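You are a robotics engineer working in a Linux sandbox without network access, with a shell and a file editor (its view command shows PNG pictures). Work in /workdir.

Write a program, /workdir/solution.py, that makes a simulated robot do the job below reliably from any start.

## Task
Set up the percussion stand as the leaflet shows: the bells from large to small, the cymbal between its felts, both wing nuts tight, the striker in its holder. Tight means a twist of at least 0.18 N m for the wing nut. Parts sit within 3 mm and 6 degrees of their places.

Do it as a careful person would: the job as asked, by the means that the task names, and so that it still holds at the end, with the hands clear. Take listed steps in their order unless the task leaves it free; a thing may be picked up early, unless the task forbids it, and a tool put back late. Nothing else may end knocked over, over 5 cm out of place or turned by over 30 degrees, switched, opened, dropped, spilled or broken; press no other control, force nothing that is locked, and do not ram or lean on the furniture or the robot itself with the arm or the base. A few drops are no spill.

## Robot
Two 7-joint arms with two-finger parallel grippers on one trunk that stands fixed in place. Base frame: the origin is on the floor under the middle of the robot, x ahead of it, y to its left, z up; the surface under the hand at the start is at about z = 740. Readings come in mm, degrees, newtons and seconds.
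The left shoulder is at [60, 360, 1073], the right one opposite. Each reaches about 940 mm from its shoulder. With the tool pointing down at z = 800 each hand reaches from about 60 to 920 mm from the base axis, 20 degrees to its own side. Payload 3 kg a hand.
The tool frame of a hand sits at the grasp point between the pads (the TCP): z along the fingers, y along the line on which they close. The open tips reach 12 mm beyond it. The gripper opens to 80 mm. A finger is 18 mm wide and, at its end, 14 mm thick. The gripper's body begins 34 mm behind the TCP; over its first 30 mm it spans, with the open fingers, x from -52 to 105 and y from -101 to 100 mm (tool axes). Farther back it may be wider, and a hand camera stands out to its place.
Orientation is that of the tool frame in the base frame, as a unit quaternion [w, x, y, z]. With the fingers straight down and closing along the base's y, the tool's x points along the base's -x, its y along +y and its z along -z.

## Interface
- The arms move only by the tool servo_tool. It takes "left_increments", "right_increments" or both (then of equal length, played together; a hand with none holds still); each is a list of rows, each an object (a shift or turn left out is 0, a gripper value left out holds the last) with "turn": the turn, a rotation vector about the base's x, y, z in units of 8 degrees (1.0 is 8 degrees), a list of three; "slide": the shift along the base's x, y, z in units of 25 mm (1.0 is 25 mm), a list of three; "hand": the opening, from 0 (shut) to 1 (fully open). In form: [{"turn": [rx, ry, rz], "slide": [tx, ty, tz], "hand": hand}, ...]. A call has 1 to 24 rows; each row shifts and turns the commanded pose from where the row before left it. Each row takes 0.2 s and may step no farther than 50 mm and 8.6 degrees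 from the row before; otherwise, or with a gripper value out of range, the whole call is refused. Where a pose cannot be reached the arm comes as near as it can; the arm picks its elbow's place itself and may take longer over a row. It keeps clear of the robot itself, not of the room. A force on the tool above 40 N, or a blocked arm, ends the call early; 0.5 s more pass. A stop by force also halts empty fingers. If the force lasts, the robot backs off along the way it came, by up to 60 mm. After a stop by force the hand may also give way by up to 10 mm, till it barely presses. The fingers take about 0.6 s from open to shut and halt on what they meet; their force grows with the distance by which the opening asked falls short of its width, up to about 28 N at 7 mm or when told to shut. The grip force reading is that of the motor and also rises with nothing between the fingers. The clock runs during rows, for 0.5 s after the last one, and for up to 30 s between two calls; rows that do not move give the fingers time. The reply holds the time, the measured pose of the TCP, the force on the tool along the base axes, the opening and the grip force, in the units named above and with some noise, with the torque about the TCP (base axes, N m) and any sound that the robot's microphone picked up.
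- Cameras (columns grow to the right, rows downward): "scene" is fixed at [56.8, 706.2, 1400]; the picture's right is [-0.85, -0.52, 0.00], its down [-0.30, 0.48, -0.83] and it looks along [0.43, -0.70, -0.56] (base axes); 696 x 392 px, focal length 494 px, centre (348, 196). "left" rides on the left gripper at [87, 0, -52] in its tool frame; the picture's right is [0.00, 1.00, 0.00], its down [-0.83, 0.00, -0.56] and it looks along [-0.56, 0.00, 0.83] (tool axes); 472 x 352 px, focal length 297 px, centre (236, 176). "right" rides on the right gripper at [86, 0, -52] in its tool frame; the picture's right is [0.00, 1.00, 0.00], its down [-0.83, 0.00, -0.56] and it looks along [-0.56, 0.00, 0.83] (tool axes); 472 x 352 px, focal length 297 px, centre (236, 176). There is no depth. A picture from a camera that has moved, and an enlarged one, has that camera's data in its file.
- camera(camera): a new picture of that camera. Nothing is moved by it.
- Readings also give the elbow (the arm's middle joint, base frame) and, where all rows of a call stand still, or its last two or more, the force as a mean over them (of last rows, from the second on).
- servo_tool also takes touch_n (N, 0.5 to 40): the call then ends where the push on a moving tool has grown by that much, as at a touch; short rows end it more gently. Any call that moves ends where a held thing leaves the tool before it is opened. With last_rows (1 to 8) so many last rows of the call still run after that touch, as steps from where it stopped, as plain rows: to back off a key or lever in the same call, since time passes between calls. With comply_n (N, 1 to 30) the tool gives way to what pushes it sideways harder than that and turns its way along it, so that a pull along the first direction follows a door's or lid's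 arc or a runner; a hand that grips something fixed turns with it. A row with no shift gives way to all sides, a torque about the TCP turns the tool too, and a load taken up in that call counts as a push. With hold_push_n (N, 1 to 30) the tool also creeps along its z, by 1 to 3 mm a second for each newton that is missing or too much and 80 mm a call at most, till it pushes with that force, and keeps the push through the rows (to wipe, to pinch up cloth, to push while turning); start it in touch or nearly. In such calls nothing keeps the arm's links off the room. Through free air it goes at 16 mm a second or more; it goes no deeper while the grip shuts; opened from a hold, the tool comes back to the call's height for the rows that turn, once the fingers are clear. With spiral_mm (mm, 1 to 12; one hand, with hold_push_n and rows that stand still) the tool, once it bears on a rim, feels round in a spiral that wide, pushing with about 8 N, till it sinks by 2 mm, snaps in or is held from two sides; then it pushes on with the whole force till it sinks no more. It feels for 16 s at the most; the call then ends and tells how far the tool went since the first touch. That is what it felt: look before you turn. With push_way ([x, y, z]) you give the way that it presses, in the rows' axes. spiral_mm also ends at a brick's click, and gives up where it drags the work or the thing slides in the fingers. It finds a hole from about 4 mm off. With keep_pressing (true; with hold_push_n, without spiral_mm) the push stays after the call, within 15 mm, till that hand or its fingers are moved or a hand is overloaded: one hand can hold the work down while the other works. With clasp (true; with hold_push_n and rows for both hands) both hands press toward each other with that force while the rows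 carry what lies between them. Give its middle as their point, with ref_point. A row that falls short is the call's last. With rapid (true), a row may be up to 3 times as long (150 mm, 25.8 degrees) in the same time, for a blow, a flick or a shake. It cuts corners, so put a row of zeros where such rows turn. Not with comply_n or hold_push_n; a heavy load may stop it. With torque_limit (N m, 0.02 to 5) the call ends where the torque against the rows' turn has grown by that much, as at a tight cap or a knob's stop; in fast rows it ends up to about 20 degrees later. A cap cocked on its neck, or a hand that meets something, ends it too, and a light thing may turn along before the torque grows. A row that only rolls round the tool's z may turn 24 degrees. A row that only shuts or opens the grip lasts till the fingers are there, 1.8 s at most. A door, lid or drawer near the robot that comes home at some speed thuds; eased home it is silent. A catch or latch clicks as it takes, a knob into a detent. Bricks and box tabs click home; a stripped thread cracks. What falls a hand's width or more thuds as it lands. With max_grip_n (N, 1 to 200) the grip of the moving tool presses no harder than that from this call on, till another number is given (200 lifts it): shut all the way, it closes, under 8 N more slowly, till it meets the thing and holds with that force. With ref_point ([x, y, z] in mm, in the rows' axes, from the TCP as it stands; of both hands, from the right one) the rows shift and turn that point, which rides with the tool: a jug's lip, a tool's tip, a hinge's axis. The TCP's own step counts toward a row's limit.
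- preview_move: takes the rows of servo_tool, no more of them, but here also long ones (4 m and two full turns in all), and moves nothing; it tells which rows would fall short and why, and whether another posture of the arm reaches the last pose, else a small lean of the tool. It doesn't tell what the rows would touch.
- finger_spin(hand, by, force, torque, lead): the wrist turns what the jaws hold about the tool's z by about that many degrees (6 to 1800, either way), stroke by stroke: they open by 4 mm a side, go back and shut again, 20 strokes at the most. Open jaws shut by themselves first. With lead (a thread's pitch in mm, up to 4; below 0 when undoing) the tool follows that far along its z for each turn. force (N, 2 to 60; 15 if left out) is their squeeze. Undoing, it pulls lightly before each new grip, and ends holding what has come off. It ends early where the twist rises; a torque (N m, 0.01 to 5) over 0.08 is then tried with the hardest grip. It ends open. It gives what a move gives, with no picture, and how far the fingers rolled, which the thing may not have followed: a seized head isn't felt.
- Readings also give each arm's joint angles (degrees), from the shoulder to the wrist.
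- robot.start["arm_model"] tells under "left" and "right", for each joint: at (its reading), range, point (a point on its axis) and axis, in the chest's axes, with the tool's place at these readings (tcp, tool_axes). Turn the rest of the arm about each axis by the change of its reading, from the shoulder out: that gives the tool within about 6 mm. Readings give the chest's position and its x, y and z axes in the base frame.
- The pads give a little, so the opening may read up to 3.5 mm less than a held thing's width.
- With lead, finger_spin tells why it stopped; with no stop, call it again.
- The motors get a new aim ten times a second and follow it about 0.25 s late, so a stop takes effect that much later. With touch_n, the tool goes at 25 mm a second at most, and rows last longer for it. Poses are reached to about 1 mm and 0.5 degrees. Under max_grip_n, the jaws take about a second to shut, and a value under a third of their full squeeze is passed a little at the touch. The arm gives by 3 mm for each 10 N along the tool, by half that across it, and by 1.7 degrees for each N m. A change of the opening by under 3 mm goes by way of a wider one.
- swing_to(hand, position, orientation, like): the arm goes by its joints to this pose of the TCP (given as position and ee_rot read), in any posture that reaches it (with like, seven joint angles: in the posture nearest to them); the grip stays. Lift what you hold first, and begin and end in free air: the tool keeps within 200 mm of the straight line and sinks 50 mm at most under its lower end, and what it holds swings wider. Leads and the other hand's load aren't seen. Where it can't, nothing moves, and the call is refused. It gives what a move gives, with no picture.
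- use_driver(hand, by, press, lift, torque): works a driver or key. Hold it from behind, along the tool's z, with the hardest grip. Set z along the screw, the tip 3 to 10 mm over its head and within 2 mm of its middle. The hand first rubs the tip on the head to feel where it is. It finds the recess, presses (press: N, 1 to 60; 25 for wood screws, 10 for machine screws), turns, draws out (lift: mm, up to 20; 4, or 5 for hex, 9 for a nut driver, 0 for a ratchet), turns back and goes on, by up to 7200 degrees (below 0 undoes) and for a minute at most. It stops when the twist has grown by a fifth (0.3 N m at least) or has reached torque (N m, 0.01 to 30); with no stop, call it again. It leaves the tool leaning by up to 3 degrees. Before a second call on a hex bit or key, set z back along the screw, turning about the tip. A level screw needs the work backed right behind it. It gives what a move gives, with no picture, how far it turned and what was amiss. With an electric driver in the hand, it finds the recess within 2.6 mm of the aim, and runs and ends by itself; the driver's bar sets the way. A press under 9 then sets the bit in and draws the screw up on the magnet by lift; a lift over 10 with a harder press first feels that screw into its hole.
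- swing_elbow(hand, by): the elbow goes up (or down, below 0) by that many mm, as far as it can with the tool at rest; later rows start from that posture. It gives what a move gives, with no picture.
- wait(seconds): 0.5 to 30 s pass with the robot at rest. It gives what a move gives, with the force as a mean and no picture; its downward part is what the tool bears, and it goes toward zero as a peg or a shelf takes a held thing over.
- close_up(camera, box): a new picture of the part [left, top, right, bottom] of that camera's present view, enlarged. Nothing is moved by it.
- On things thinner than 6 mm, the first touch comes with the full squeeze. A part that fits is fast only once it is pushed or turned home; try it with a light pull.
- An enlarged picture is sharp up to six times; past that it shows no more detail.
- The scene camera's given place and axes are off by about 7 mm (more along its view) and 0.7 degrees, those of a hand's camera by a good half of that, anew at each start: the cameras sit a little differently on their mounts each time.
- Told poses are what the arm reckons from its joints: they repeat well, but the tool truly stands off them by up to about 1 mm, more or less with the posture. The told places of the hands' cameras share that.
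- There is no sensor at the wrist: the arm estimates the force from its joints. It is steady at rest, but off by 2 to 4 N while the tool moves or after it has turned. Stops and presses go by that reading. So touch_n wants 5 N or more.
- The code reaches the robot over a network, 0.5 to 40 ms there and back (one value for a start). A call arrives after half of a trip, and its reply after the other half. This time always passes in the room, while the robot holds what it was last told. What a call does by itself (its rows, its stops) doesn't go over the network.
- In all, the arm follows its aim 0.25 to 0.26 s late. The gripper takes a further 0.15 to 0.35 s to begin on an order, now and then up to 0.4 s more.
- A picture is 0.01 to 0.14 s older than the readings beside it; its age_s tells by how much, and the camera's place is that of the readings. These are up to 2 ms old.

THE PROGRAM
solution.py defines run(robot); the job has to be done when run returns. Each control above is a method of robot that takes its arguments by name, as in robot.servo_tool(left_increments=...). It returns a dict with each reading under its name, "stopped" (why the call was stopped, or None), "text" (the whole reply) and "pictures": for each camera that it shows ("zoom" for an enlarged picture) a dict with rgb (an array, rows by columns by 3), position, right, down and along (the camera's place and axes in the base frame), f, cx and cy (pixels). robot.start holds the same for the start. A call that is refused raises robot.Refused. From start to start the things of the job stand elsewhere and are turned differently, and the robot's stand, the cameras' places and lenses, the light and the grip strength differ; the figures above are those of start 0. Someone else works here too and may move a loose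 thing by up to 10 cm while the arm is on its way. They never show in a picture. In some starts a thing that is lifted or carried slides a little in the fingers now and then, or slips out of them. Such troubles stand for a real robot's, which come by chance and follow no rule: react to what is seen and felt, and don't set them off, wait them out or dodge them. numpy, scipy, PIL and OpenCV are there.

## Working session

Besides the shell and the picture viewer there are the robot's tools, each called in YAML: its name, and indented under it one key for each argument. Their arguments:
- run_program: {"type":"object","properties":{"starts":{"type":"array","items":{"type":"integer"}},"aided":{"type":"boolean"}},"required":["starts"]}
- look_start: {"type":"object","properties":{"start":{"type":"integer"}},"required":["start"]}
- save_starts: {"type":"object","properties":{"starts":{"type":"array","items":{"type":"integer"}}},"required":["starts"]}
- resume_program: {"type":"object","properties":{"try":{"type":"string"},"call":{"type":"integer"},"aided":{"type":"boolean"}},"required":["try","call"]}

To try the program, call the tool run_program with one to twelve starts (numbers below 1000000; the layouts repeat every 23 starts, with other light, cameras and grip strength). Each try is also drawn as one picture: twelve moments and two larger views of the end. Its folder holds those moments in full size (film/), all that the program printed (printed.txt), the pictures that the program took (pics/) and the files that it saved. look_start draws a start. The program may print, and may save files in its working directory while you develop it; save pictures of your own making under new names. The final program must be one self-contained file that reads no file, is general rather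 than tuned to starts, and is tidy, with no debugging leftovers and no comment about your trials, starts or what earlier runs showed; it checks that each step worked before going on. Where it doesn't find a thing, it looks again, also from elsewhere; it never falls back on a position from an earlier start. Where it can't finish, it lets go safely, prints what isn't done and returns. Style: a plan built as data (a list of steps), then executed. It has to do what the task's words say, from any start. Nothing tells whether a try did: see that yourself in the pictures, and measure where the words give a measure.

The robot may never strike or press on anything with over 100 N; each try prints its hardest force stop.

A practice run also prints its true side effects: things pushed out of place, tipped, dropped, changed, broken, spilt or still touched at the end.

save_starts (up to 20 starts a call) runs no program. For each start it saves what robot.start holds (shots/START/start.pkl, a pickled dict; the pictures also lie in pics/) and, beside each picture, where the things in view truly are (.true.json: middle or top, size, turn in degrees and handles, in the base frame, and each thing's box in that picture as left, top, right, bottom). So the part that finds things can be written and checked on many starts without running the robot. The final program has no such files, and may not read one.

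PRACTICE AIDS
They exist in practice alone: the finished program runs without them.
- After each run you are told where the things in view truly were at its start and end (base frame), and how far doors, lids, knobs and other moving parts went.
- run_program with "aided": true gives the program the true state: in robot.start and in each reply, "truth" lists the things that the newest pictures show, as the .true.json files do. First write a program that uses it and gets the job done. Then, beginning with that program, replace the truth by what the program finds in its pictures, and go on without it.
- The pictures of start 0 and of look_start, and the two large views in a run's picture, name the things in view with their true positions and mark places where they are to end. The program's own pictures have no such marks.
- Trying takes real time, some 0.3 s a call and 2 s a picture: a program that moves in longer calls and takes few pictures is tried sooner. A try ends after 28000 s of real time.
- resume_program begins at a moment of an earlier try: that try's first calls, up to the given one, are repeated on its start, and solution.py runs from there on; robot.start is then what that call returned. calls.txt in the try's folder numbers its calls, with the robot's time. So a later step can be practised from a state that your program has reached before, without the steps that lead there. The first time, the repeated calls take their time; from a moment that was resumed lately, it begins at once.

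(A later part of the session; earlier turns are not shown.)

run_program:
  starts: [0]
  aided: true

```text
start 0: the program crashed; ended at 464 s after 241 calls; force stops 0; side effects: none; picture: runs/009_start0/film.png
truly, at the start (base frame, mm): bell spacer middle [304.0, 109.0, 750.0], turned 144.0 degrees; cup bell middle [465.0, 285.0, 757.0], turned 90.0 degrees; bell spacer middle [537.0, 194.0, 758.0], turned 141.0 degrees; cup bell middle [370.0, 195.0, 757.0], turned 90.0 degrees; bell spacer middle [459.0, 44.0, 758.0], turned 170.0 degrees; cup bell middle [560.0, 285.0, 757.0], turned 90.0 degrees; bell spacer middle [426.0, -109.0, 758.0], turned -95.0 degrees; cup bell middle [370.0, 285.0, 757.0], turned 90.0 degrees; bell spacer middle [389.0, -116.0, 758.0], turned -102.0 degrees; cup bell middle [478.0, 205.0, 757.0], turned 86.0 degrees; seat washer middle [440.0, -170.0, 754.0], turned 90.0 degrees; cymbal sleeve middle [462.0, -266.0, 760.0], turned -64.0 degrees; cymbal felt middle [365.0, -175.0, 754.0], turned 90.0 degrees; china cymbal middle [560.0, -202.0, 760.0], turned 90.0 degrees; cymbal felt middle [376.0, -247.0, 754.0], turned -32.0 degrees; bell striker middle [614.0, 217.0, 820.0], turned 90.0 degrees
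truly, at the end (base frame, mm): bell spacer middle [304.0, 109.0, 750.0], turned 144.0 degrees; cup bell middle [540.0, 95.0, 776.0], turned 9.0 degrees; bell spacer middle [537.0, 194.0, 758.0], turned 141.0 degrees; cup bell middle [370.0, 195.0, 757.0], turned 90.0 degrees; bell spacer middle [540.0, 95.0, 773.0], turned 179.0 degrees; cup bell middle [560.0, 285.0, 757.0], turned 90.0 degrees; bell spacer middle [426.0, -109.0, 758.0], turned -95.0 degrees; cup bell middle [370.0, 285.0, 757.0], turned 90.0 degrees; bell spacer middle [389.0, -116.0, 758.0], turned -102.0 degrees; cup bell middle [478.0, 205.0, 757.0], turned 86.0 degrees; seat washer middle [440.0, -170.0, 754.0], turned 90.0 degrees; cymbal sleeve middle [462.0, -266.0, 760.0], turned -64.0 degrees; cymbal felt middle [365.0, -175.0, 754.0], turned 90.0 degrees; china cymbal middle [560.0, -202.0, 760.0], turned 90.0 degrees; cymbal felt middle [376.0, -247.0, 754.0], turned -32.0 degrees; bell striker middle [614.0, 217.0, 820.0], turned 90.0 degrees
Traceback (most recent call last):
  File "solution.py", line 1214, in run
    note('STEP',step,_time.process_time()); job.slide_on(step)
                                            ~~~~~~~~~~~~^^^^^^
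  File "solution.py", line 1155, in slide_on
    hand = self.fetch(step)
  File "solution.py", line 1101, in fetch
    self.look_down_on(grip)
    ~~~~~~~~~~~~~~~~~^^^^^^
  File "solution.py", line 1050, in look_down_on
    return self.recheck(hand, part, 14)
           ~~~~~~~~~~~~^^^^^^^^^^^^^^^^
  File "solution.py", line 1028, in recheck
    raise Trouble(f"the {part.kind.name} is no longer where it was")
<run_path>.Trouble: the spacer is no longer where it was
```

```bash
cd /workdir; grep '^#' $(ls -d runs/* | tail -1)/log.txt | cut -c1-260 | head -90
```

```text
# 11 stand 0.85 [539.61 152.72 779.52] 0.87
# 38 mount left [-0.1   0.19 -0.27  0.71  1.89  0.47] [540.12 153.11 778.89] [0.3  0.37 0.21 0.67 0.23 0.54 0.19 0.2  0.21] [0.84 0.85 0.83 0.81 0.86 0.88 0.85 0.85 0.85]
# 38 mount left [-0.1   0.2  -0.27  0.72  1.87  0.46] [540.12 153.12 778.89] [0.27 0.36 0.2  0.66 0.21 0.52 0.19 0.21 0.16] [0.84 0.86 0.83 0.81 0.86 0.88 0.85 0.85 0.86]
# 38 mount left [-0.1   0.2  -0.27  0.72  1.87  0.46] [540.12 153.12 778.89] [0.27 0.36 0.2  0.66 0.21 0.52 0.19 0.21 0.16] [0.84 0.86 0.83 0.81 0.86 0.88 0.85 0.85 0.86]
# 66 mount right [ 0.08 -0.2  -0.02  0.81  4.44  4.47] [538.6  -30.7  827.62] [0.2  0.17 0.13 0.27 0.58 0.3  0.32 0.56 0.21] [0.51 0.66 0.73 0.73 0.61 0.65 0.67 0.67 0.67]
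# 66 mount right [ 0.15 -0.33 -0.09  0.29  4.4   4.08] [538.66 -30.74 828.03] [0.11 0.22 0.14 0.2  0.3  0.19 0.23 0.28 0.19] [0.52 0.66 0.74 0.73 0.61 0.65 0.68 0.67 0.69]
# 66 mount right [ 0.17 -0.41 -0.13  0.    4.46  3.85] [538.69 -30.76 828.2 ] [0.37 0.3  0.14 0.18 0.17 0.27 0.14 0.05 0.16] [0.52 0.67 0.74 0.73 0.61 0.65 0.69 0.66 0.7 ]
# 66 stand at [539.24  40.18 747.85] -0.45 [0.01 0.94 1.04]
# 74 spot [ 460. -271.  758.] [('sleeve', 0.87)]
# 75 spot [ 363. -175.  758.] [('felt', 0.86)]
# 76 spot [ 379. -246.  758.] [('felt', 0.87)]
# 77 spot [456.  44. 758.] [('spacer', 0.74)]
# 78 spot [ 322. -280.  758.] []
# 79 spot [530. 181. 758.] []
# 80 spot [303. 113. 758.] [('spacer', 0.81), ('wing nut', 0.46)]
# 81 spot [ 385. -118.  758.] [('spacer', 0.62)]
# 82 spot [454. 144. 758.] [('wing nut', 0.59)]
# 83 spot [434. -39. 758.] [('wing nut', 0.62)]
# 84 spot [ 424. -115.  758.] [('spacer', 0.68)]
# 85 spot [310.  94. 758.] [('spacer', 0.8), ('wing nut', 0.45)]
# 86 spot [ 561. -203.  758.] [('cymbal', 0.73)]
# 87 spot [ 293. -137.  758.] []
# 88 spot [ 293. -385.  758.] []
# 89 spot [ 291. -176.  758.] []
# 90 spot [288.  -7. 758.] []
# 91 spot [ 291. -236.  758.] []
# 92 spot [481. 189. 758.] []
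# 93 spot [289. -35. 758.] []
# 94 spot [498. -86. 758.] []
# 95 spot [ 291. -354.  758.] []
# 96 spot [ 440. -170.  758.] [('seat washer', 0.89)]
# 97 spot [287.  19. 758.] []
# 98 spot [ 289. -214.  758.] []
# 99 spot [286. -51. 758.] []
# 100 spot [287.  34. 758.] []
# 101 spot [285. -91. 758.] []
# 102 spot [ 288. -330.  758.] []
# 103 spot [579. -84. 758.] []
# 104 spot [ 288. -298.  758.] []
# 105 spot [ 287. -116.  758.] []
# 106 spot [ 474. -241.  758.] [('cymbal', 0.73)]
# 107 spot [506. 171. 758.] []
# 108 spot [331. 136. 758.] []
# 109 spot [491. 157. 758.] []
# 110 spot [492. 171. 758.] []
# 111 spot [532. 137. 758.] []
# 112 spot [ 531. -209.  758.] [('58 mm bell', 0.46), ('53 mm bell', 0.45), ('43 mm bell', 0.43), ('cymbal', 0.73)]
# 113 spot [503. 121. 758.] []
# 114 spot [ 531. -189.  758.] [('58 mm bell', 0.45), ('cymbal', 0.73)]
# 115 spot [532. -64. 758.] []
# 116 spot [ 511. -272.  758.] [('cymbal', 0.73)]
# 117 spot [502. 100. 758.] []
# 118 spot [ 514. -154.  758.] [('cymbal', 0.73)]
# 119 spot [ 549. -262.  758.] [('cymbal', 0.73)]
# 120 spot [ 557. -139.  758.] [('cymbal', 0.73)]
# 121 spot [ 572. -111.  758.] []
# 122 spot [ 604. -164.  758.] [('cymbal', 0.73)]
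# 123 spot [ 542. -137.  758.] [('cymbal', 0.73)]
# 124 spot [ 609. -212.  758.] [('cymbal', 0.73)]
# 125 spot [ 625. -154.  758.] [('cymbal', 0.73)]
# 126 spot [ 531. -247.  758.] [('cymbal', 0.73)]
# 127 spot [ 584. -255.  758.] [('cymbal', 0.73)]
# 128 spot [507. -60. 758.] []
# 129 spot [ 563. -172.  758.] [('cymbal', 0.73)]
# 130 spot [ 520. -123.  758.] [('cymbal', 0.73)]
# 131 spot [ 586. -149.  758.] [('cymbal', 0.73)]
# 132 spot [ 531. -162.  758.] [('cymbal', 0.73)]
# 141 spot [362. 289. 758.] [('58 mm bell', 0.44), ('53 mm bell', 0.53), ('48 mm bell', 0.63), ('43 mm bell', 0.86), ('38 mm bell', 0.77)]
# 142 spot [559. 302. 758.] [('58 mm bell', 0.5), ('53 mm bell', 0.58), ('48 mm bell', 0.84), ('43 mm bell', 0.67), ('38 mm bell', 0.63)]
# 143 spot [536. 188. 758.] [('spacer', 0.8)]
# 144 spot [456. 277. 758.] [('58 mm bell', 0.86), ('53 mm bell', 0.84), ('48 mm bell', 0.6), ('43 mm bell', 0.59), ('38 mm bell', 0.44)]
# 145 spot [310. 102. 758.] [('spacer', 0.76), ('wing nut', 0.44)]
# 146 spot [604. 201. 758.] [('striker', 0.6)]
# 147 spot [475. 204. 758.] [('58 mm bell', 0.48), ('53 mm bell', 0.47), ('48 mm bell', 0.55), ('43 mm bell', 0.62), ('38 mm bell', 0.86)]
# 148 spot [357. 204. 758.] [('58 mm bell', 0.68), ('53 mm bell', 0.87), ('48 mm bell', 0.84), ('43 mm bell', 0.61), ('38 mm bell', 0.66)]
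# 149 spot [325. 322. 758.] []
# 150 spot [296. 164. 758.] []
# 151 spot [569. 332. 758.] []
# 152 spot [447. -23. 758.] [('spacer', 0.43), ('wing nut', 0.66)]
# 153 spot [294. 192. 758.] []
# 154 spot [295.  16. 758.] []
# 155 spot [296. -86. 758.] []
# 156 spot [584. 168. 758.] []
# 157 spot [ 395. -104.  758.] [('spacer', 0.78)]
# 158 spot [491. 311. 758.] [('58 mm bell', 0.85), ('53 mm bell', 0.83), ('48 mm bell', 0.62), ('43 mm bell', 0.54), ('38 mm bell', 0.51)]
# 159 spot [557. 351. 758.] []
# 160 spot [294. -33. 758.] []
# 161 spot [501. 166. 758.] [('spacer', 0.48), ('58 mm bell', 0.57)]
# 162 spot [503. -90. 758.] [('spacer', 0.49)]
# 163 spot [ 449. -151.  758.] []
```

```bash
cd /workdir && wc src/*.py dev/*.py && cat src/00_head.py src/10_geometry.py src/20_parts.py
```

```text
   11    40   309 src/00_head.py
  123   580  4751 src/10_geometry.py
  109   606  4383 src/20_parts.py
  202  1301 10412 src/30_vision.py
  143   665  6142 src/40_hand.py
  135   766  6021 src/50_scene.py
  103   617  4767 src/60_plan.py
  350  2100 18515 src/70_job.py
   41   144  2390 dev/ba.py
   48   135  2630 dev/base.py
   33   245  2005 dev/dbg.py
   35   133  2537 dev/e1.py
   15    49   701 dev/e2.py
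    6    18   314 dev/e3.py
   26    92  1601 dev/lib.py
   20    64   898 dev/mont.py
   38    91  2803 dev/t1.py
   13    58   789 dev/t2.py
   21    53  1560 dev/t3.py
   31    75  2427 dev/t4.py
   26   109  1638 dev/t5.py
   44   133  3401 dev/tri.py
 1573  8074 80994 total
"""Sets up the percussion stand as its leaflet shows. Lengths are in mm, angles in degrees."""

import itertools
from dataclasses import dataclass

import cv2
import numpy as np
from scipy.ndimage import gaussian_filter1d
from scipy.optimize import least_squares
from scipy.spatial.transform import Rotation

# ---------------------------------------------------------------- geometry

X, Y, Z = np.eye(3)
TABLE_Z = 740


def unit(vector):
    return vector / np.linalg.norm(vector, axis=-1, keepdims=True)


def flat(vector):
    """Length of a vector's level part."""
    return np.hypot(vector[..., 0], vector[..., 1])


def turn(degrees):
    """Rotation matrix of a rotation vector in degrees."""
    return Rotation.from_rotvec(degrees, degrees=True).as_matrix()


def turn_between(start, end):
    return Rotation.from_matrix(end @ start.T).as_rotvec(degrees=True)


def turn_onto(start, end):
    """The smallest rotation that takes one direction to another."""
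    return Rotation.align_vectors([end], [start])[0].as_matrix()


def angle(one, other):
    return np.degrees(np.arccos(np.clip(one @ other, -1, 1)))


def heading(vector):
    return np.degrees(np.arctan2(vector[1], vector[0]))


def wrap(degrees, period=360):
    return (degrees + period / 2) % period - period / 2


def tool_axes(yaw=0, pitch=0):
    """Fingers down with the camera on the robot's side; a positive pitch raises the camera."""
    return turn(Z * yaw) @ turn(Y * pitch) @ np.diag([-1.0, 1.0, -1.0])


class Pose:
    """A place `p` and three axes, the columns of `R`."""

    def __init__(self, p, R=None):
        self.p = np.array(p, float)
        self.R = np.eye(3) if R is None else R

    def __matmul__(self, other):
        return Pose(self.at(other.p), self.R @ other.R)

    def at(self, local):
        return np.asarray(local, float) @ self.R.T + self.p

    def local(self, points):
        return (points - self.p) @ self.R

    def inverse(self):
        return Pose(-self.p @ self.R, self.R.T)

    def shifted(self, by):
        return Pose(self.p + by, self.R)

    @property
    def axis(self):
        return self.R[:, 2]


class Shape:
    """A turned body, described by the edges that a camera sees of it.

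    rims: (radius, z, face), edges between the wall and an end that faces up (1), down (-1) or is absent (0).
    holes: (radius, z, face), circles within an end.
    walls: profiles of (radius, z), bottom to top.
    creases: (from, to, normal, normal), straight edges between two flat faces.
    """

    def __init__(self, rims=(), holes=(), walls=(), creases=()):
        self.rims, self.holes, self.creases = rims, holes, creases
        self.walls = [np.array(wall, float) for wall in walls]
        ends = [np.hypot(r, z) for r, z, _ in rims] + [np.hypot(*wall.T).max() for wall in self.walls]
        self.reach = max(ends + [np.linalg.norm(crease[0]) for crease in creases])

    def edges(self, eye):
        """Points and tangents of the edges seen from `eye`, all in the body's frame."""
        points, tangents = [], []
        facing = np.arctan2(eye[1], eye[0])
        for circles, count, has_wall in ((self.rims, 48, True), (self.holes, 32, False)):
            a = facing + (np.arange(count) + 0.5) * 2 * np.pi / count
            out = np.c_[np.cos(a), np.sin(a), 0 * a]
            for radius, z, face in circles:
                ring = out * radius + Z * z
                sight = unit(eye - ring)
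                seen = (face * sight[:, 2] > 0.08) | (has_wall & ((sight * out).sum(1) > 0))
                points.append(ring[seen])
                tangents.append(np.cross(Z, out[seen]))
        for wall in self.walls:
            run = np.r_[0, np.cumsum(np.hypot(*np.diff(wall, axis=0).T))]
            side_on = flat(eye) / np.linalg.norm(eye)
            count = int(np.clip(10 * run[-1] * side_on / wall[:, 0].max(), 0, 24)) if len(wall) == 2 else 24
            stations = (np.arange(count) + 0.5) * run[-1] / max(count, 1)
            r, z = (np.interp(stations, run, column) for column in wall.T)
            dr, dz = (np.interp(stations, run, np.gradient(column, run)) for column in wall.T)
            cosine = (r + dr / np.maximum(dz, 1e-6) * (eye[2] - z)) / max(flat(eye), 1e-6)
            seen = np.abs(cosine) < 1
            for side in (1, -1):
                a = facing + side * np.arccos(cosine[seen])
                out = np.c_[np.cos(a), np.sin(a), 0 * a]
                limb = out * r[seen, None] + Z * z[seen, None]
                points.append(limb)
                tangents.append(unit(np.cross(out * dz[seen, None] - Z * dr[seen, None], eye - limb)))
        for start, end, *normals in self.creases:
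            if max(normal @ (eye - start) for normal in normals) > 0:
                count = max(2, int(np.linalg.norm(np.cross(end - start, unit(eye))) / 1.3))
                points.append(start + np.outer((np.arange(count) + 0.5) / count, end - start))
                tangents.append(np.tile(unit(end - start), (count, 1)))
        return np.vstack(points), np.vstack(tangents)

# ---------------------------------------------------------------- the kit


def tube(radius, height, bore, creases=()):
    top = height / 2
    return Shape(rims=[(radius, top, 1), (radius, -top, -1)], holes=[(bore, top, 1), (bore, -top, -1)],
                 walls=[[(radius, -top), (radius, top)]], creases=creases)


def rounded(radius, top, corner):
    """The profile of a rounded upper edge."""
    a = np.linspace(0, np.pi / 2, 9)
    return list(zip(radius - corner * (1 - np.cos(a)), top - corner * (1 - np.sin(a))))


def cup(radius):
    return Shape(rims=[(radius, -9, -1)], holes=[(3.5, 9, 1), (radius - 2.5, -9, -1)],
                 walls=[[(radius, -9), *rounded(radius, 9, 9.7)]])


def wings():
    """The edges of a wing nut's two wings, which stand along its x."""
    corners = [(5.5, 6.5), (12, 15.2), (16.5, 14.8), (19.3, 13), (18, 1.3), (8.5, -2.2)]
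    creases = []
    for (x0, z0), (x1, z1) in zip(corners, corners[1:]):
        for wing, side in itertools.product((1, -1), repeat=2):
            rim = unit(np.array([wing * (z0 - z1), 0, x1 - x0]))
            creases.append((np.array([wing * x0, 1.8 * side, z0]), np.array([wing * x1, 1.8 * side, z1]), side * Y, rim))
    return creases


@dataclass(frozen=True, eq=False)
class Kind:
    """A sort of part. Its frame sits at half its height, with z along its bore."""

    name: str
    shape: Shape
    colour: str
    radius: float
    height: float
    grip_width: float
    grip_z: float
    rise: float  # what it adds to the height of a stack
    reversible: bool = False

    @property
    def mouth(self):
        """The height, in its own frame, at which it meets its peg and at which it rests."""
        return self.height / 2 - (self.rise or self.height)


SPACER = Kind("spacer", tube(8, 20, 3.5), "black", 8, 20, 16, 8, 20, True)
BELLS = [Kind(f"{size} mm bell", cup(size / 2), "brass", size / 2, 18, size, 4.5, 2.5) for size in (58, 53, 48, 43, 38)]
NUT = Kind("wing nut", tube(8.5, 13, 3.3, wings()), "pale", 8.5, 13, 17, 8, 13)
WASHER = Kind("seat washer", tube(18, 4, 3.5), "pale", 18, 4, 36, 7.5, 4, True)
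SLEEVE = Kind("sleeve", tube(6, 25, 3.5), "pale", 6, 25, 12, 8, 0, True)
FELT = Kind("felt", tube(16, 12, 6.5), "red", 16, 12, 32, 8.5, 12, True)
CYMBAL = Kind("cymbal", Shape(rims=[(75, -10.5, 1), (20, 11, 1), (20, -4, 0)], holes=[(6.5, 12, 1)],
                              walls=[[(20, -4), (20, 11)]]), "brass", 75, 24, 40, 10.5, 2)
STRIKER = Kind("striker", Shape(rims=[(6.4, 19.2, -1)], walls=[[(2.7, -62), (2.7, 10)], [(6.4, 19.2), (6.4, 64)],
                                                               rounded(6.4, 67.5, 3)]), "brass", 6.5, 135, 13, 50, 0)

HOLDER = tube(9, 30, 3.4)
ROD_END = Shape(rims=[(2, 0, 1), (3, -17.5, 0)], walls=[[(3, -17.5), (3, -1.5)], [(3, -30), (3, -17.5)]])
SLEEVE_END = Shape(rims=[(6, 0, 1)], walls=[[(6, -10), (6, 0)]])
HOLDER_END = Shape(rims=[(9, 0, 1), (9, -30, 0)], holes=[(3.4, 0, 1)], walls=[[(9, -30), (9, 0)]])
BELL_ROD_SHAPE = Shape(rims=ROD_END.rims, walls=[[(3, -125), (3, -60)], [(3, -60), (3, -1.5)]])
POST_SHAPE = Shape(rims=[(2, 21.3, 1), (3, 3.8, 0), (7.9, -21.5, 1)], walls=[[(3, -20), (3, 19.8)], [(8, -45), (8, -22)]])

# Places in the stand's frame: its origin is on the board under the middle of its plate, the holder is toward y.
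HOLDER_AT, POST_AT = np.array([0, 112, 30]), np.array([0, -70, 81.4])


@dataclass(frozen=True, eq=False)
class Peg:
    """A place on the stand that takes parts: its upper end, and the height on which the first part rests."""

    name: str
    top: tuple
    floor: float
    end: Shape


BELL_ROD = Peg("bell rod", (0, 55, 140), 15, ROD_END)
CYMBAL_ROD = Peg("cymbal rod", (0, -70, 102.7), 60, ROD_END)
STRIKER_HOLDER = Peg("holder", (0, 112, 45), 15, HOLDER_END)


@dataclass(frozen=True, eq=False)
class Step:
    action: str
    kind: Kind
    peg: Peg
    over_sleeve: bool = False

    def __str__(self):
        return f"{self.kind.name} on the {self.peg.name}"


PLAN = [
    *(Step("slide_on", kind, BELL_ROD) for bell in BELLS for kind in (SPACER, bell)),
    Step("screw_on", NUT, BELL_ROD),
    Step("slide_on", WASHER, CYMBAL_ROD),
    Step("slide_on", SLEEVE, CYMBAL_ROD),
    *(Step("slide_on", kind, CYMBAL_ROD, over_sleeve=True) for kind in (FELT, CYMBAL, FELT)),
    Step("screw_on", NUT, CYMBAL_ROD),
    Step("slide_on", STRIKER, STRIKER_HOLDER),
]
```

```bash
cd /workdir && cat src/30_vision.py src/40_hand.py
```

```text
# ---------------------------------------------------------------- pictures


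class Picture:
    """A picture with its camera, corrected by `mount` (a turn and a shift in the camera's axes)."""

    def __init__(self, data, mount):
        self.data = data
        self.rgb = np.asarray(data["rgb"], np.float32)
        self.size = np.array(self.rgb.shape[1::-1])
        self.f = data["f"]
        self.centre = np.array([data["cx"], data["cy"]]) - 0.5
        self.fields = {}
        self.remount(mount)

    def remount(self, mount):
        told = unit(np.array([self.data[name] for name in ("right", "down", "along")], float))
        self.axes = turn(mount[:3]) @ told
        self.eye = np.array(self.data["position"], float) + mount[3:] @ told

    def depth(self, points):
        return (points - self.eye) @ self.axes[2]

    def project(self, points):
        seen = (points - self.eye) @ self.axes.T
        return self.centre + self.f * seen[..., :2] / np.maximum(seen[..., 2:], 1)

    def on_level(self, pixels, z):
        """Where the rays of these pixels meet the level at height z."""
        rays = ((pixels - self.centre) / self.f) @ self.axes[:2] + self.axes[2]
        return self.eye + rays * (z - self.eye[2]) / np.minimum(rays[..., 2:], -1e-3)

    def within(self, pixels, margin=0):
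        return ((pixels >= margin) & (pixels <= self.size - 1 - margin)).all(-1)

    def sample(self, pixels, image=None):
        grid = np.asarray(pixels, np.float32).reshape(len(pixels), -1, 2)
        image = self.rgb if image is None else image
        values = cv2.remap(image, grid, None, cv2.INTER_LINEAR, borderMode=cv2.BORDER_REPLICATE)
        return values.reshape(np.shape(pixels)[:-1] + image.shape[2:])

    def field(self, scale):
        """Edge directions as (cos, sin) of the doubled angle, with a length near 1 on clear edges."""
        if scale not in self.fields:
            small = cv2.resize(self.rgb, None, fx=1 / scale, fy=1 / scale, interpolation=cv2.INTER_AREA)
            tone = np.log(cv2.GaussianBlur(small, (0, 0), 0.8) + 25)
            gx, gy = (cv2.Scharr(tone, -1, dx, 1 - dx, scale=1 / 32) for dx in (1, 0))
            xx, yy, xy = (cv2.GaussianBlur(g.mean(2), (0, 0), 0.7) for g in (gx * gx, gy * gy, gx * gy))
            grain = 6 * np.percentile(xx + yy, 25) + 1e-5
            glare = 0.08 * cv2.dilate(xx + yy, np.ones((5, 5)))
            self.fields[scale] = np.dstack([xx - yy, 2 * xy]) / (xx + yy + grain + glare)[..., None]
        return self.fields[scale]

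    def scale_for(self, shape, pose, pixels):
        """The reduction at which the shape's narrowest rim has about that radius."""
        radius = max(6, min(rim[0] for rim in shape.rims))
        return int(np.clip(round(self.f * min(radius, 14) / self.depth(pose.p) / pixels), 1, 8))

    def outline(self, shape, pose):
        """The shape's visible edge points in its own frame, with their pixels and normals."""
        points, tangents = shape.edges(pose.local(self.eye))
        pixels = self.project(pose.at(points))
        along = unit(self.project(pose.at(points + 0.01 * tangents)) - pixels + 1e-12)
        return points, pixels, along[:, ::-1] * [1, -1]


def doubled(normals):
    return np.c_[normals[:, 0] ** 2 - normals[:, 1] ** 2, 2 * normals[:, 0] * normals[:, 1]]


def support(picture, shape, pose):
    """How much of the shape's outline the picture shows, from 0 to about 0.9."""
    _, pixels, normals = picture.outline(shape, pose)
    inside = picture.within(pixels)
    scale = picture.scale_for(shape, pose, 24)
    found = picture.sample((pixels + 0.5) / scale - 0.5, picture.field(scale))
    return float((found * doubled(normals))[inside].sum() / max(inside.sum(), 0.7 * len(inside)))


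def sweep(picture, shape, pose, within):
    """Slides the outline up to `within` mm across the picture; gives the best score and its pose."""
    scale = picture.scale_for(shape, pose, 11)
    field = picture.field(scale)
    _, pixels, normals = picture.outline(shape, pose)
    step = picture.depth(pose.p) * scale / picture.f
    span = min(int(within / step) + 1, max(field.shape))
    padded = np.pad(field, ((2 * span, 2 * span), (2 * span, 2 * span), (0, 0)))
    cells = np.rint((pixels + 0.5) / scale - 0.5).astype(int) + span
    side = 2 * span + 1
    scores = np.zeros((side, side), np.float32)
    for (u, v), direction in zip(cells, doubled(normals).astype(np.float32)):
        if 0 <= u <= padded.shape[1] - side and 0 <= v <= padded.shape[0] - side:
            patch = padded[v:v + side, u:u + side]
            scores += patch[..., 0] * direction[0] + patch[..., 1] * direction[1]
    v, u = np.unravel_index(scores.argmax(), scores.shape)
    return scores[v, u] / len(cells), pose.shifted(np.array([u - span, v - span]) * step @ picture.axes[:2])


def onto_level(picture, pose, z):
    """The pose moved along its line of sight to height z."""
    return Pose(picture.on_level(picture.project(pose.p), z), pose.R)


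def nearest_edges(picture, shape, pose, window):
    """For each outline point, the edge found within `window` mm along its normal."""
    points, pixels, normals = picture.outline(shape, pose)
    span = max(2.0, window * picture.f / picture.depth(pose.p))
    steps = np.arange(-np.ceil(span) - 2, np.ceil(span) + 2.1, 0.5)
    lines = pixels[:, None] + steps[:, None] * normals[:, None]
    aside = (normals[:, ::-1] * [1, -1])[:, None]
    profile = np.mean([picture.sample(lines + k * aside) for k in (-1.5, -0.5, 0.5, 1.5)], axis=0)
    slope = np.linalg.norm(gaussian_filter1d(profile, 1.6, axis=1, order=1, mode="nearest"), axis=2)
    before, middle, after = slope[:, :-2], slope[:, 1:-1], slope[:, 2:]
    merit = np.sqrt(middle) * ((middle > before) & (middle >= after)) * np.exp(-(steps[1:-1] / span) ** 2)
    best = np.arange(len(points)), merit.argmax(1)
    bend = np.minimum(before[best] - 2 * middle[best] + after[best], -1e-6)
    offset = steps[1:-1][best[1]] + 0.25 * (before[best] - after[best]) / bend
    keep = (merit[best] > 0) & picture.within(pixels, 2)
    weight = middle[best] / (middle[best] + 1.5)
    return points[keep], (pixels + offset[:, None] * normals)[keep], normals[keep], weight[keep]


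def refine(pictures, shape, pose, freedom, prior=None, frame=np.eye(3), windows=(1.5, 0.9, 0.5, 0.3)):
    """Fits the pose to the edges in the pictures.

    `freedom` tells how far it may stray from `prior`: three shifts and three turns along the axes of `frame`.
    """
    prior = prior or pose
    freedom = np.array(freedom, float)

    def posed(change):
        return Pose(prior.p + frame @ change[:3], turn(frame @ change[3:]) @ prior.R)

    def misfit(change):
        trial = posed(change)
        parts = [change / freedom]
        for picture, (points, edges, normals, weight) in matches:
            off = ((picture.project(trial.at(points)) - edges) * normals).sum(1)
            soft = max(0.5, 0.25 * window * picture.f / picture.depth(pose.p))
            parts.append(0.5 * weight * np.sign(off) * soft * np.sqrt(np.log1p((off / soft) ** 2)))
        return np.concatenate(parts)

    change = np.r_[(pose.p - prior.p) @ frame, turn_between(prior.R, pose.R) @ frame]
    for window in windows:
        matches = [(picture, nearest_edges(picture, shape, posed(change), window)) for picture in pictures]
        change = change + least_squares(lambda more: misfit(change + more), np.zeros(6), max_nfev=12).x
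    return posed(change)


def fit_mount(pictures, poses):
    """The camera correction under which pictures of one thing agree, its place, and the gaps left."""
    seen = [picture.axes @ (pose.p - picture.eye) for picture, pose in zip(pictures, poses)]

    def gaps(unknown):
        for picture, spot in zip(pictures, seen):
            picture.remount(unknown[:6])
            gap, sight = picture.axes @ (unknown[6:] - picture.eye) - spot, unit(spot)
            yield gap - 0.7 * sight * (gap @ sight)

    def misfit(unknown):
        return np.concatenate([*gaps(unknown), unknown[:3] / 5, unknown[3:6] / 50])

    unknown = least_squares(misfit, np.r_[np.zeros(6), poses[0].p], loss="soft_l1", f_scale=0.4).x
    return unknown[:6], unknown[6:], np.linalg.norm(list(gaps(unknown)), axis=1)


def busy_spots(picture, z):
    """Places on the level z where edges of many directions meet, as (strength, place)."""
    field = picture.field(1)
    blur = 7 * picture.f / picture.depth(picture.on_level(picture.size / 2, z))
    strength = cv2.GaussianBlur(np.linalg.norm(field, axis=2) ** 2, (0, 0), blur)
    straight = cv2.GaussianBlur(field * np.linalg.norm(field, axis=2, keepdims=True), (0, 0), blur)
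    busy = strength - np.linalg.norm(straight, axis=2)
    peaks = (busy == cv2.dilate(busy, np.ones((int(2 * blur),) * 2))) & (busy > np.median(busy) + 0.015)
    return [(busy[v, u], picture.on_level(np.array([u, v]), z)) for v, u in np.argwhere(peaks)]


def colour_fits(picture, kind, pose):
    """Whether what lies within the outline has the colour of that kind of part."""
    hull = cv2.convexHull(np.rint(picture.outline(kind.shape, pose)[1]).astype(np.int32))
    inside = cv2.fillConvexPoly(np.zeros(picture.rgb.shape[:2], np.uint8), hull, 1)
    away = cv2.distanceTransform(1 - inside, cv2.DIST_L2, 3) * picture.depth(pose.p) / picture.f
    body, ground = picture.rgb[inside > 0] + 1, picture.rgb[(away > 1) & (away < 8)] + 1
    if len(body) == 0 or len(ground) == 0:
        return False
    red, green, blue = np.median(body, axis=0)
    if red > 1.8 * blue:
        return kind.colour == ("red" if green - blue < 0.25 * (red - blue) else "brass")
    shade, light = np.percentile(body.sum(1), (30, 85)) / np.median(ground.sum(1))
    return kind.colour == "black" and shade < 1.05 or kind.colour == "pale" and light > 1.1


def match(picture, shape, poses, within, freedom, frame=np.eye(3), level=False):
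    """The best fit of the shape near any of the poses, as (support, pose). With `level`, it keeps their height."""
    swept = sorted(((*sweep(picture, shape, pose, within), pose) for pose in poses), key=lambda entry: -entry[0])
    fits = []
    for _, found, given in swept[:2]:
        start = onto_level(picture, found, given.p[2]) if level else found
        pose = refine([picture], shape, start, freedom, frame=frame)
        fits.append((support(picture, shape, pose), pose))
    return max(fits, key=lambda fit: fit[0])

# ---------------------------------------------------------------- hands

FULL_OPENING = 80


class Trouble(Exception):
    """Something did not go as it should."""


class Hand:
    """One arm with its gripper and camera."""

    def __init__(self, robot, side, readings):
        self.robot, self.side, self.readings = robot, side, readings
        self.sign = 1 if side == "left" else -1
        self.shoulder = np.add(readings["chest position"], robot.start["arm_model"][side]["point"][0])
        self.mount = np.zeros(6)
        self.bias = np.zeros(3)  # where this hand sees the stand, from where the scene has it
        self.aim = self.pose
        self.lens = self.picture()
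        self.lens_tool = self.pose

    def reading(self, name):
        return np.array(self.readings[f"{self.side}_{name}"], float)

    @property
    def pose(self):
        return Pose(self.reading("position"), Rotation.from_quat(np.roll(self.reading("ee_rot"), -1)).as_matrix())

    @property
    def opening(self):
        return float(self.reading("opening"))

    @property
    def camera(self):
        """The camera's pose in the tool frame."""
        self.lens.remount(self.mount)
        return self.lens_tool.inverse() @ Pose(self.lens.eye, self.lens.axes.T)

    def call(self, control, **arguments):
        reply = getattr(self.robot, control)(**arguments)
        self.readings.update(reply)
        return reply

    def yaw(self, pose):
        """The pose's yaw, counted within the wrist's own range."""
        middle = heading(pose.p - self.shoulder) - 45 * self.sign
        return middle + wrap(heading(pose.R[:, 1]) - 90 - middle)

    def path(self, start, goals, step, roll=8):
        """Poses along straight lines through the goals, `step` mm and `roll` degrees apart at most."""
        poses = []
        for a, b in zip([start, *goals], goals):
            swing = self.yaw(b) - self.yaw(a)
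            lean = turn_between(a.R, turn(-Z * swing) @ b.R)
            count = int(max(np.linalg.norm(b.p - a.p) / step, np.linalg.norm(lean + Z * swing) / roll)) + 1
            for t in np.arange(1, count + 1) / count:
                poses.append(Pose(a.p + t * (b.p - a.p), turn(Z * swing * t) @ turn(lean * t) @ a.R))
        return poses

    def rows(self, poses):
        return [{"slide": ((b.p - a.p) / 25).tolist(), "turn": (turn_between(a.R, b.R) / 8).tolist()}
                for a, b in zip([self.aim, *poses], poses)]

    def move(self, *goals, step=40, roll=8, opening=None, **options):
        """Moves through the goals; tells whether it went the whole way."""
        poses = self.path(self.aim, goals, step, roll)
        for first in range(0, len(poses), 24):
            leg = poses[first:first + 24]
            rows = self.rows(leg)
            if opening is not None:
                rows[0]["hand"] = min(opening / FULL_OPENING, 1)
            reply = self.call("servo_tool", **{f"{self.side}_increments": rows}, **options)
            if reply["stopped"]:
                self.aim = self.pose
                return False
            self.aim = leg[-1]
        return True

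    def can_follow(self, poses):
        reply = self.robot.preview_move(**{f"{self.side}_increments": self.rows(poses[::-1][::len(poses) // 24 + 1][::-1])})
        return "fall short" not in reply["text"]

    def settle(self, point, place):
        """Nudges the tool till that point of it stands right over the place, against the joints' friction."""
        for gain in (1, 0.8, 0.7, 0.7, 0.6, 0.6):
            self.move(self.aim.shifted(gain * (place - self.pose.at(point))), step=3)
            note("settle", self.pose.at(point) - place)
            if flat(place - self.pose.at(point)) < 0.3:
                return

    def set_opening(self, opening):
        self.move(self.aim, opening=opening)

    def rest(self):
        self.call("wait", seconds=0.5)

    def picture(self):
        return Picture(self.robot.camera(camera=self.side)["pictures"][self.side], self.mount)

    def enlarged(self, box):
        reply = self.robot.close_up(camera=self.side, box=[int(round(edge)) for edge in box])
        return Picture(reply["pictures"]["zoom"], self.mount)

    def pixels(self, points):
        """Where points appear in this hand's whole picture."""
        self.lens.remount(self.mount)
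        return self.lens.project(self.lens_tool.at(self.pose.local(points)))

    def hides(self, place):
        """Whether the open fingers stand before that place in the picture."""
        u, v = self.pixels(place) / self.lens.size
        return v > 0.71 and abs(u - 0.5) > 0.21

    def close_up(self, points, margin):
        """An enlarged picture of the points with `margin` mm around them."""
        size = self.lens.size
        around = margin * np.array([X, -X, Y, -Y]) @ (self.pose @ self.camera).R.T
        pixels = self.pixels(np.reshape(points, (-1, 1, 3)) + around).reshape(-1, 2)
        low, high = np.clip(pixels.min(0), 0, size), np.clip(pixels.max(0), 0, size)
        half = size / 2 * np.clip(((high - low) / size).max(), 1 / 6, 1)
        middle = np.clip((low + high) / 2, half, size - half)
        return self.enlarged([*(middle - half), *(middle + half)])

    def look_at(self, shape, pose, margin):
        return self.close_up(pose.at(shape.edges(pose.local((self.pose @ self.camera).p))[0]), margin)

    def facing(self, target, distance, axes, slant=(0, 0)):
        """The tool pose that shows the target from that distance, `slant` off the picture's middle."""
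        return Pose(target - axes @ self.camera.at(unit(np.r_[slant, 1.0]) * distance), axes)

    def stretch(self, pose):
        """Distance from the shoulder to the wrist, and the wrist's roll from the middle of its range."""
        back = pose.p - 207 * pose.axis - self.shoulder
        along = back @ pose.axis
        across = back - along * pose.axis
        roll = wrap(heading(across @ pose.R) - 180 + 45 * self.sign)
        return np.hypot(along, np.linalg.norm(across) - 88), roll

    def reaches(self, pose):
        span, roll = self.stretch(pose)
        return 222 < span < 708 and abs(roll) < 150
```

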